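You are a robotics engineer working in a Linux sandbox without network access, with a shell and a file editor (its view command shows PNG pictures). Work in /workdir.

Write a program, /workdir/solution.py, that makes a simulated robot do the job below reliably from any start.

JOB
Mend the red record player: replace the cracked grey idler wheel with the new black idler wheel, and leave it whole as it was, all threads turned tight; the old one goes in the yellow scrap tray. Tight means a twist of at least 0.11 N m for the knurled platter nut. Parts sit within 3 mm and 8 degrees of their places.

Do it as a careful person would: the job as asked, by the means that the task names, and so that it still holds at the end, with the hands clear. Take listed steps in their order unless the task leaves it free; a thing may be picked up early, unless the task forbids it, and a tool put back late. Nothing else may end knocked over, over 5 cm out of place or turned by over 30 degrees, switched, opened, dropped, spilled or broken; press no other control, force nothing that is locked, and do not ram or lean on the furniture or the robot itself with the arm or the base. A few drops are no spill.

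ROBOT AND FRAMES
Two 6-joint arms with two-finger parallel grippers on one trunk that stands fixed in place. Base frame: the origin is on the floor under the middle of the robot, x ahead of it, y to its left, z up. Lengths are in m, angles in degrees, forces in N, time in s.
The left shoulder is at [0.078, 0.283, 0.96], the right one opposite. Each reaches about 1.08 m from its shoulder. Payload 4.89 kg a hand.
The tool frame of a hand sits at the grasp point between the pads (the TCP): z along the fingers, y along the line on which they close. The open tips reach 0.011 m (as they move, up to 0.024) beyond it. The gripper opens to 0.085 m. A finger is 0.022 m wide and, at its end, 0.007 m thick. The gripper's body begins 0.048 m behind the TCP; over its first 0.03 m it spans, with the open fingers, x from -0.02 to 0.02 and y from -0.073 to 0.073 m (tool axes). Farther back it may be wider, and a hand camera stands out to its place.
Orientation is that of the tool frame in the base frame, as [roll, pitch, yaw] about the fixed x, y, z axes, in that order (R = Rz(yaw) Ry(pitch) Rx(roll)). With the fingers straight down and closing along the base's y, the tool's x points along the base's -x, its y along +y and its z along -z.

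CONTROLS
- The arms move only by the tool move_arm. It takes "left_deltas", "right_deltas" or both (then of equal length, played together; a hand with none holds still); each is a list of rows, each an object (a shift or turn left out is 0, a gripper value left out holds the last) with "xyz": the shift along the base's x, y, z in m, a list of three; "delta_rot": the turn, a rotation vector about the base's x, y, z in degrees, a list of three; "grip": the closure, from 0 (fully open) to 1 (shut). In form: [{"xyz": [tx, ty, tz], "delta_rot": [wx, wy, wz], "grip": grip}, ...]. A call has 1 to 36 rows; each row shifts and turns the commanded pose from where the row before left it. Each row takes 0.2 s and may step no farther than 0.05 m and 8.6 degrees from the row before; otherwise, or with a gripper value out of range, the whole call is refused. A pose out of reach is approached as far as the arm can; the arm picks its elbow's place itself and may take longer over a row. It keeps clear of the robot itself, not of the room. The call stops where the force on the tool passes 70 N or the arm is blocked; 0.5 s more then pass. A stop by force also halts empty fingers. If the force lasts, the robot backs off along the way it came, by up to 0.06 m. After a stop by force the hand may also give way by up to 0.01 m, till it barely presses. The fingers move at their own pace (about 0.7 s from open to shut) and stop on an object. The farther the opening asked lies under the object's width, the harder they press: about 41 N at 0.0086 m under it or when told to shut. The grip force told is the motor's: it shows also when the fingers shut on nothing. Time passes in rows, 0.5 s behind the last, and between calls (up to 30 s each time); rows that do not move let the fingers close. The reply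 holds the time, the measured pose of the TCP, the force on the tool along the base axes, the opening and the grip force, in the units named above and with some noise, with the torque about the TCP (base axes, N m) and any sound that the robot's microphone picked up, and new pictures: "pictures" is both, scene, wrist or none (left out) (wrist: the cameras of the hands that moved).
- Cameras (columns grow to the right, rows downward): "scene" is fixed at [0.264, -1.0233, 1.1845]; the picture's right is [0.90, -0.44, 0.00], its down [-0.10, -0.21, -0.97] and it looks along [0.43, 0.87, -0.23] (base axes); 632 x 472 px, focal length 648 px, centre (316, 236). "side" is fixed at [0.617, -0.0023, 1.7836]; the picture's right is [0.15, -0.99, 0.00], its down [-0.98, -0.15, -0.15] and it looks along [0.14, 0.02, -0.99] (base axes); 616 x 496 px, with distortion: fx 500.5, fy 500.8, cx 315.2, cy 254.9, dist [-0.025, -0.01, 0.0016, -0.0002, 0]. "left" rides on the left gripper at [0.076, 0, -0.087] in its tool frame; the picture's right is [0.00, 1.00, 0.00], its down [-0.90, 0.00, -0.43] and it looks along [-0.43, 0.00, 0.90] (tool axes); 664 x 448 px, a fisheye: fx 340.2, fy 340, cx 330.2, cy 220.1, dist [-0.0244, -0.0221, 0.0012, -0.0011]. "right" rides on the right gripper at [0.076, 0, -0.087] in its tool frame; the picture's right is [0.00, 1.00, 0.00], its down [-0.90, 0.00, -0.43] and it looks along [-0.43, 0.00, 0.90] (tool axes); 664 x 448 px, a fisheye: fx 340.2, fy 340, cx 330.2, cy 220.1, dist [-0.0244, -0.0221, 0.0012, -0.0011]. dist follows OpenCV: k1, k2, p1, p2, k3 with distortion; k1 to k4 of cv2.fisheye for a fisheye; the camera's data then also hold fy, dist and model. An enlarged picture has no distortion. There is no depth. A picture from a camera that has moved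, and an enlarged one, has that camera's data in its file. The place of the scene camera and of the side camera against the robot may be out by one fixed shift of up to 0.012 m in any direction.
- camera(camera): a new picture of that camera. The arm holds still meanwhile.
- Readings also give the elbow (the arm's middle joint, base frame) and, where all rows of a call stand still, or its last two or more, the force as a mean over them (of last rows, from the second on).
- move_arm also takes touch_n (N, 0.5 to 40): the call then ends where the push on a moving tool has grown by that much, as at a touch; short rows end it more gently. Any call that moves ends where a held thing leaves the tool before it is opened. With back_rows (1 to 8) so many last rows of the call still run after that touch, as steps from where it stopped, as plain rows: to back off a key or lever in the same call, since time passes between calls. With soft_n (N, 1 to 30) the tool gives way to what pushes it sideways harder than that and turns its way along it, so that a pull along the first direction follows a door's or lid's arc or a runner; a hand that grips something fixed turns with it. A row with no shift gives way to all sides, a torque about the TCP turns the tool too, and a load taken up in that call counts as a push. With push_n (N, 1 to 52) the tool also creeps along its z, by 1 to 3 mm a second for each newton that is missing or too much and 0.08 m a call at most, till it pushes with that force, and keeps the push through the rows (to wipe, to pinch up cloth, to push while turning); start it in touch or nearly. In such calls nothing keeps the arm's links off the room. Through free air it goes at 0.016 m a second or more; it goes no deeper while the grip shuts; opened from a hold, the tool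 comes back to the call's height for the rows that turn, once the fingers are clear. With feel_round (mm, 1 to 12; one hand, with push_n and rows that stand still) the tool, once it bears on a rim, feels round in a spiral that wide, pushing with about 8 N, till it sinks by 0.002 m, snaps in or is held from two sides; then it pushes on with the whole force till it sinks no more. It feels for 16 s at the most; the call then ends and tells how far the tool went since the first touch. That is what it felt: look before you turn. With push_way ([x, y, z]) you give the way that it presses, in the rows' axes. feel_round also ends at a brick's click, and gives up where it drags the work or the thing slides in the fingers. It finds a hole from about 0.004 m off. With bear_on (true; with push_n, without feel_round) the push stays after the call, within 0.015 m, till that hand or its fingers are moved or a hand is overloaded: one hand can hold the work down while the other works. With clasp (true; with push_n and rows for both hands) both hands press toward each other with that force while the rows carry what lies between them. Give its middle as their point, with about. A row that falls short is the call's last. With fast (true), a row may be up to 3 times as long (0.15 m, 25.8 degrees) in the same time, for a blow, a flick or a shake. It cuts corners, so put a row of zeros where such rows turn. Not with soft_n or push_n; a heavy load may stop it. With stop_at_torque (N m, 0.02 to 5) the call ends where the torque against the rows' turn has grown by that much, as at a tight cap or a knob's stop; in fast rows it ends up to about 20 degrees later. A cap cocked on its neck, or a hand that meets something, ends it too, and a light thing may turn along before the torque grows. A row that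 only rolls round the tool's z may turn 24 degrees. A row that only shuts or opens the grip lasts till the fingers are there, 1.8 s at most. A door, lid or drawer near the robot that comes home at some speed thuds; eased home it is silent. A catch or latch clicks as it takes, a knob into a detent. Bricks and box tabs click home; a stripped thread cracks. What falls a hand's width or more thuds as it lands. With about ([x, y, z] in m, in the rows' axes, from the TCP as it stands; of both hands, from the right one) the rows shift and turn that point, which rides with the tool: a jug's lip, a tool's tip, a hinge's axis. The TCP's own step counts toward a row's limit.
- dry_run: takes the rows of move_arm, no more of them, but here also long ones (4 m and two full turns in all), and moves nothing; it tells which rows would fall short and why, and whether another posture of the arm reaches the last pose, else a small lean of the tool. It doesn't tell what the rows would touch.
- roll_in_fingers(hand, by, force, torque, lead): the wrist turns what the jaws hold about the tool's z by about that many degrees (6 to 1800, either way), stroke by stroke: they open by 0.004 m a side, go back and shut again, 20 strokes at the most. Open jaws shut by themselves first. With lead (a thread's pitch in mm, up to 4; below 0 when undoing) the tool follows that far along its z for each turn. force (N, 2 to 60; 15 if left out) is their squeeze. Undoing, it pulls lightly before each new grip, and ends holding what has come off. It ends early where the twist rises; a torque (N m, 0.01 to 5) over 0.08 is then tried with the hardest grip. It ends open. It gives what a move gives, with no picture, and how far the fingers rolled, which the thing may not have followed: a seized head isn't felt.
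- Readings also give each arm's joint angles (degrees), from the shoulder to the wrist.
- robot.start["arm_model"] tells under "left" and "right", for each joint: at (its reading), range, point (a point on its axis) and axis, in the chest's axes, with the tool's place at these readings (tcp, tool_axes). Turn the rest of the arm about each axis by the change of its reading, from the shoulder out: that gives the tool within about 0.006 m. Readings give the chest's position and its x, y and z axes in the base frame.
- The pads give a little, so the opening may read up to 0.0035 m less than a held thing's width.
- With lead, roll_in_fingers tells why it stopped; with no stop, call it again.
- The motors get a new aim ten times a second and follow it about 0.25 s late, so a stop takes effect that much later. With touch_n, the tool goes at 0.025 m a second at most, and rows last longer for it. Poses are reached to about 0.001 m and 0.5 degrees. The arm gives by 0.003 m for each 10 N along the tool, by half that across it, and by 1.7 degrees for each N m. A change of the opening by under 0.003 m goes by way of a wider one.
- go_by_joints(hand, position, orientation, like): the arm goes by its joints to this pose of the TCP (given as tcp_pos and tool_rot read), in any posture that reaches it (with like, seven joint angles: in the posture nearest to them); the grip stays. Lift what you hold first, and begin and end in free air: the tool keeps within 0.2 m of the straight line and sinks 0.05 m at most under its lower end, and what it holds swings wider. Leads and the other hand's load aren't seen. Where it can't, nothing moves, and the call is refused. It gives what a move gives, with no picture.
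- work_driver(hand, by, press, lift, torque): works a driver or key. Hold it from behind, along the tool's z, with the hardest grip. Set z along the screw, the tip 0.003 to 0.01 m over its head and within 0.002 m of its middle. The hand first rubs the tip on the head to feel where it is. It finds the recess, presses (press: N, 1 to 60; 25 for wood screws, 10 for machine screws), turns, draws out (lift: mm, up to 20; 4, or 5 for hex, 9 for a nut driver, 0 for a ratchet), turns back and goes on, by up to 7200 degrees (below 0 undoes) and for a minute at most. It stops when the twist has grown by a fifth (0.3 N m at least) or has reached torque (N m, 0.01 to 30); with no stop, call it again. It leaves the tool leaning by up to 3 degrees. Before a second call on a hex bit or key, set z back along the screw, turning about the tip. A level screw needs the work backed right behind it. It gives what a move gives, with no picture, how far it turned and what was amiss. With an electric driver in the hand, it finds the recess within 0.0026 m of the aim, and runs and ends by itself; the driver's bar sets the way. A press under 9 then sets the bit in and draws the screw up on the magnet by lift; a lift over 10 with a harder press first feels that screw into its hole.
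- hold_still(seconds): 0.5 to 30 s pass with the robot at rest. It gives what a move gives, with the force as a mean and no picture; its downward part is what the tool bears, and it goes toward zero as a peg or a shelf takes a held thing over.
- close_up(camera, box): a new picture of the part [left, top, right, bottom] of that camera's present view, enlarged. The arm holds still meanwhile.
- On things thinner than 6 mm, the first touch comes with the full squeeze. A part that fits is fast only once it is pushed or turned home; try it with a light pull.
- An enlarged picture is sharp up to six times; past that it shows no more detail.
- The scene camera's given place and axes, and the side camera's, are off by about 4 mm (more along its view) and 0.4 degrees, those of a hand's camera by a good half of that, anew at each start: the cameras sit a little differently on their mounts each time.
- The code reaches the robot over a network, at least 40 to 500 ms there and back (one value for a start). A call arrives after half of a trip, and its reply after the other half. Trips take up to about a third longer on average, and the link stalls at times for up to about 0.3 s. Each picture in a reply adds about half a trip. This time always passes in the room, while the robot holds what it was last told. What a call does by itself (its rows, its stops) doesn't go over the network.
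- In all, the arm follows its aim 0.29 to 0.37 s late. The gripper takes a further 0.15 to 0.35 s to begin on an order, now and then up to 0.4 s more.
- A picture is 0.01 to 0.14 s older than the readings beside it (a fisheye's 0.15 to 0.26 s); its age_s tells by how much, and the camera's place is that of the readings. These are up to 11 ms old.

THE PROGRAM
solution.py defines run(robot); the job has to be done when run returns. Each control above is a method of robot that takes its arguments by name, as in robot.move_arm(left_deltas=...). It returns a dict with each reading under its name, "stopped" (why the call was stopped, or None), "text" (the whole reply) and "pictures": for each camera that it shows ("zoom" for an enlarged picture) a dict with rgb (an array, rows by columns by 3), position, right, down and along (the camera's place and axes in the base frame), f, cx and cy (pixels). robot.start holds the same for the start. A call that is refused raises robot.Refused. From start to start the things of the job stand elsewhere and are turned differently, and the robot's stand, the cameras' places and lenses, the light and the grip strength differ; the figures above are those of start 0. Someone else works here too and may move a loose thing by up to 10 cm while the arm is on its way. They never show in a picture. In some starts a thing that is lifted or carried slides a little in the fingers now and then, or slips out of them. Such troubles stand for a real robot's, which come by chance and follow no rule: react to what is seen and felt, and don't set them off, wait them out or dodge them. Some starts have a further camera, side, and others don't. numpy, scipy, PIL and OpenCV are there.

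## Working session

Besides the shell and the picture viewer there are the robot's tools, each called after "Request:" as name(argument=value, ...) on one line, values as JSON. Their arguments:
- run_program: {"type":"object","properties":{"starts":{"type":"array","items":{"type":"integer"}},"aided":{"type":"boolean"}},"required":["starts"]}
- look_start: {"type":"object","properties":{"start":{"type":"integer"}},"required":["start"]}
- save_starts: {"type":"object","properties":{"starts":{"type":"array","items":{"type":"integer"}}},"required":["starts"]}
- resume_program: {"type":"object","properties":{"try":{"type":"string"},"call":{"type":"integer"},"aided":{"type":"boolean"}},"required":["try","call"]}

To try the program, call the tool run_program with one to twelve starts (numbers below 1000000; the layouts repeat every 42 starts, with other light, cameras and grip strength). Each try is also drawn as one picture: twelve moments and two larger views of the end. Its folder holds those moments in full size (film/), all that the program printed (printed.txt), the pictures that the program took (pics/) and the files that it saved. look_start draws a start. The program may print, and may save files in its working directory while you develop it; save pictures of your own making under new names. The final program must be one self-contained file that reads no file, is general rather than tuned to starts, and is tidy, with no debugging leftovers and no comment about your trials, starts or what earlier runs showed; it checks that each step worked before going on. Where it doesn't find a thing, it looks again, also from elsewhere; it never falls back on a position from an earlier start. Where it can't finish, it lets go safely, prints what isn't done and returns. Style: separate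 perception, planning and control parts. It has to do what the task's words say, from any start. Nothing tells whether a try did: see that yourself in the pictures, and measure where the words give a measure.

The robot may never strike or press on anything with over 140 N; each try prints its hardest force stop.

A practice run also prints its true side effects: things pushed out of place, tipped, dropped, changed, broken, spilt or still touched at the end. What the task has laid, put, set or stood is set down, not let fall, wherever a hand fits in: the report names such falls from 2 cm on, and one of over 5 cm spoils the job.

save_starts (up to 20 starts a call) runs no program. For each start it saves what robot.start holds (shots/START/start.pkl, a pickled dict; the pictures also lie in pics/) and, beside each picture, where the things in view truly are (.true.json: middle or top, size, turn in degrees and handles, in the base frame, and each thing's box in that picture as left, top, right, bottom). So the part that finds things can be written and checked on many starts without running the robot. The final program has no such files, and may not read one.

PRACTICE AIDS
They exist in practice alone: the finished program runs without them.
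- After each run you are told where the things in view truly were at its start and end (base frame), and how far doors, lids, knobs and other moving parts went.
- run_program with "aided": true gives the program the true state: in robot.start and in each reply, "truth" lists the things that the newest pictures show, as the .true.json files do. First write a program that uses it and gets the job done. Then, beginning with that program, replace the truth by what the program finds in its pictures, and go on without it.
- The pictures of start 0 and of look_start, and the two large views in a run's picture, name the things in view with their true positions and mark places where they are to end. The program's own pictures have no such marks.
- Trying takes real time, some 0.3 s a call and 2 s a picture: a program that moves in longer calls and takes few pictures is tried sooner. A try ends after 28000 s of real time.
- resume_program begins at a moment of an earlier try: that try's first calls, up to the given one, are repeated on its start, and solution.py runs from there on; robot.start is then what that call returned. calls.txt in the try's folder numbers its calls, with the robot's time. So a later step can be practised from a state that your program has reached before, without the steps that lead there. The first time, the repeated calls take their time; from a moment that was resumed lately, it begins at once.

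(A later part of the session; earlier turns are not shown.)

View /workdir/m.png

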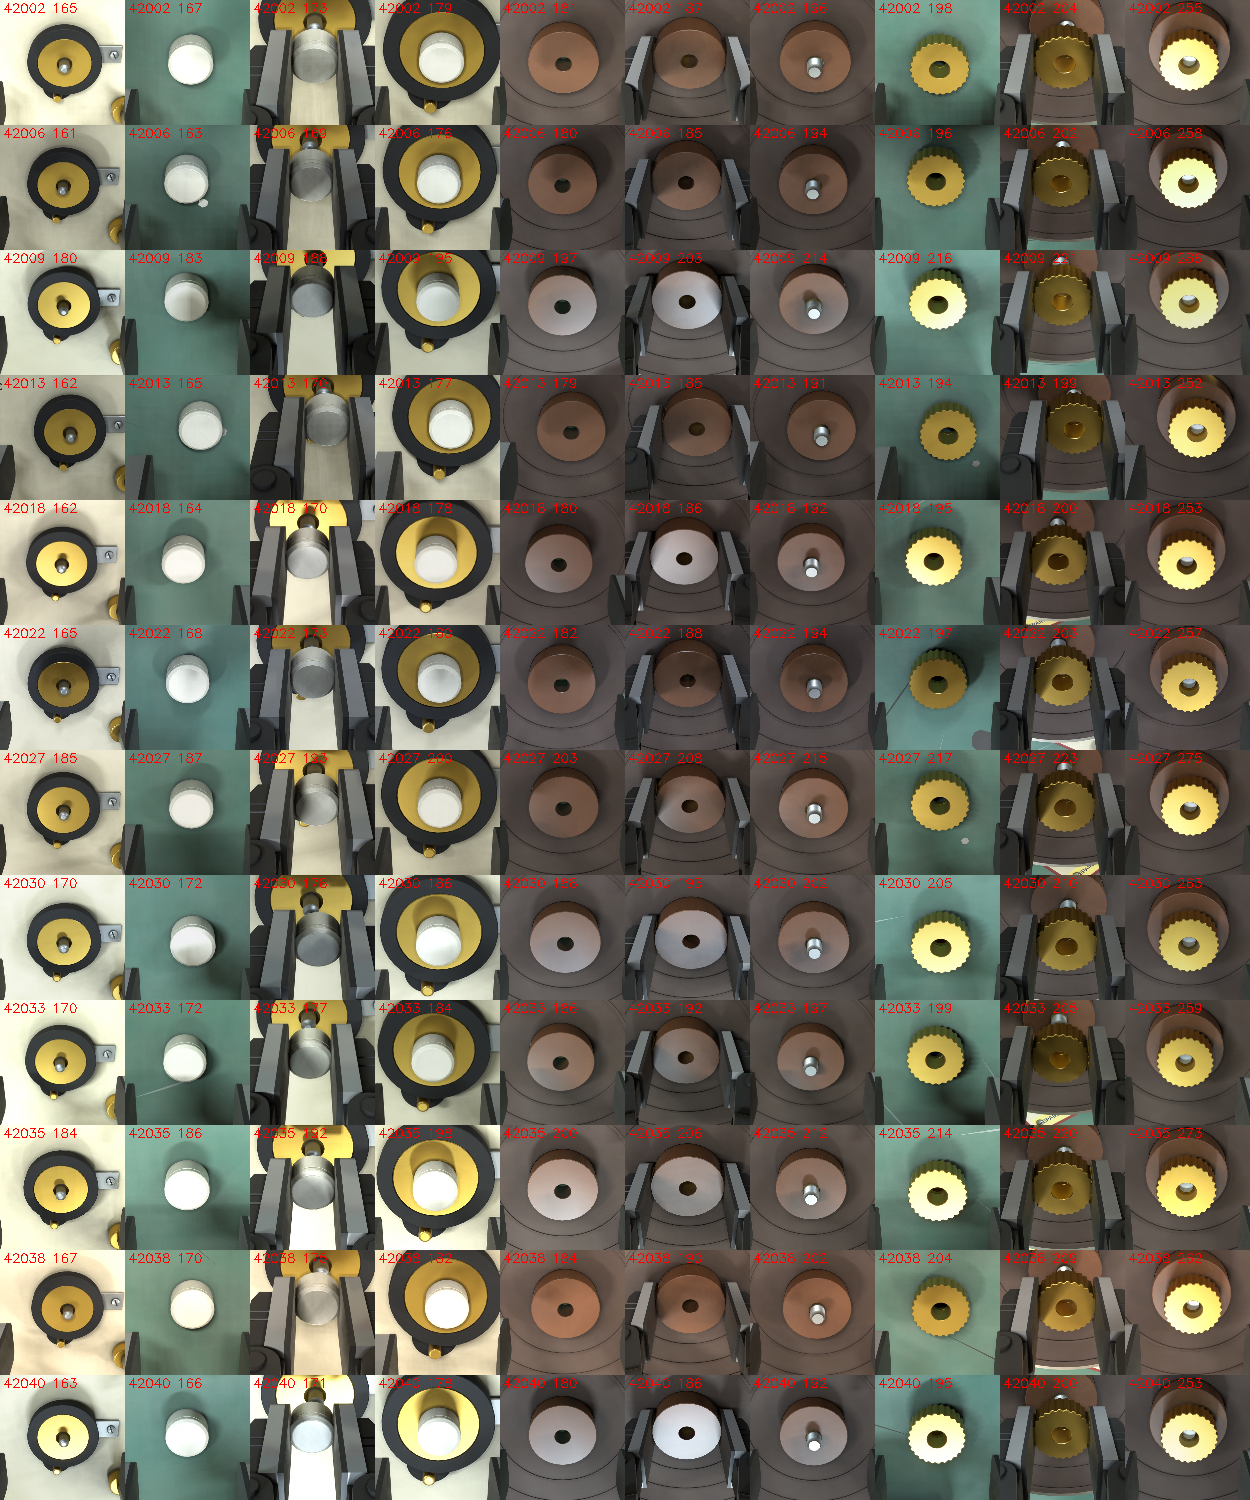

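```bash
cd /workdir && python - <<'E'
import glob, cv2, numpy as np
rows=[]
for s,ns in (('42009',(49,109,111,112,115)),('42027',(149,152,155,156,159)),('42035',(109,118,121,122,124))):
    ims=[]
    for n in ns:
        f=glob.glob(f'runs/057_start{s}/pics/{n:03d}_*.png')[0]
        im=cv2.resize(cv2.imread(f),(260,230)); cv2.putText(im,s+' '+f.split('/')[-1][:-4],(3,14),0,0.5,(0,0,255),1); ims.append(im)
    rows.append(np.hstack(ims))
cv2.imwrite('m.png',np.vstack(rows))
E
cat runs/057_*/printed.txt | sort | uniq -c; md5sum solution.py
```

```text
      1 The idler wheel is replaced and the platter nut is tight at 0.29 N m.
      2 The idler wheel is replaced and the platter nut is tight at 0.31 N m.
      2 The idler wheel is replaced and the platter nut is tight at 0.33 N m.
      2 The idler wheel is replaced and the platter nut is tight at 0.34 N m.
      2 The idler wheel is replaced and the platter nut is tight at 0.35 N m.
      1 The idler wheel is replaced and the platter nut is tight at 0.36 N m.
      1 The idler wheel is replaced and the platter nut is tight at 0.39 N m.
      1 The idler wheel is replaced and the platter nut is tight at 0.43 N m.
f48b5aafde9d36a40dbf8f834392caeb  solution.py
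```

View /workdir/m.png

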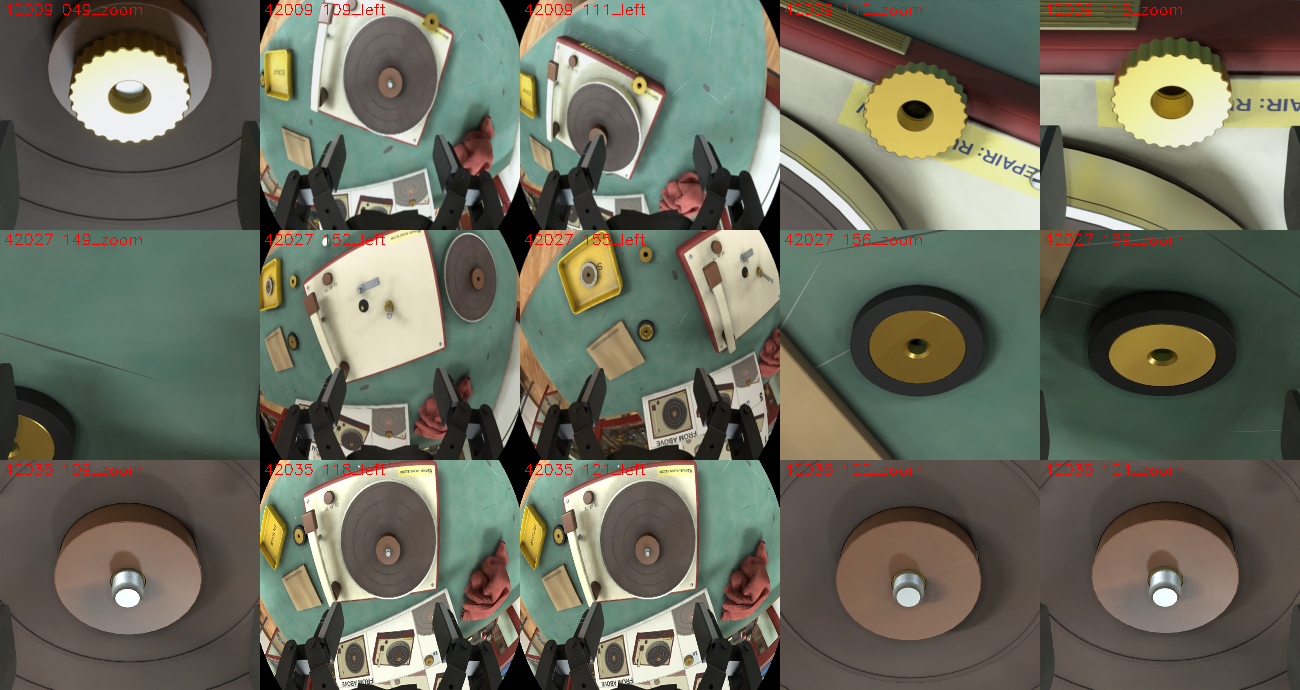

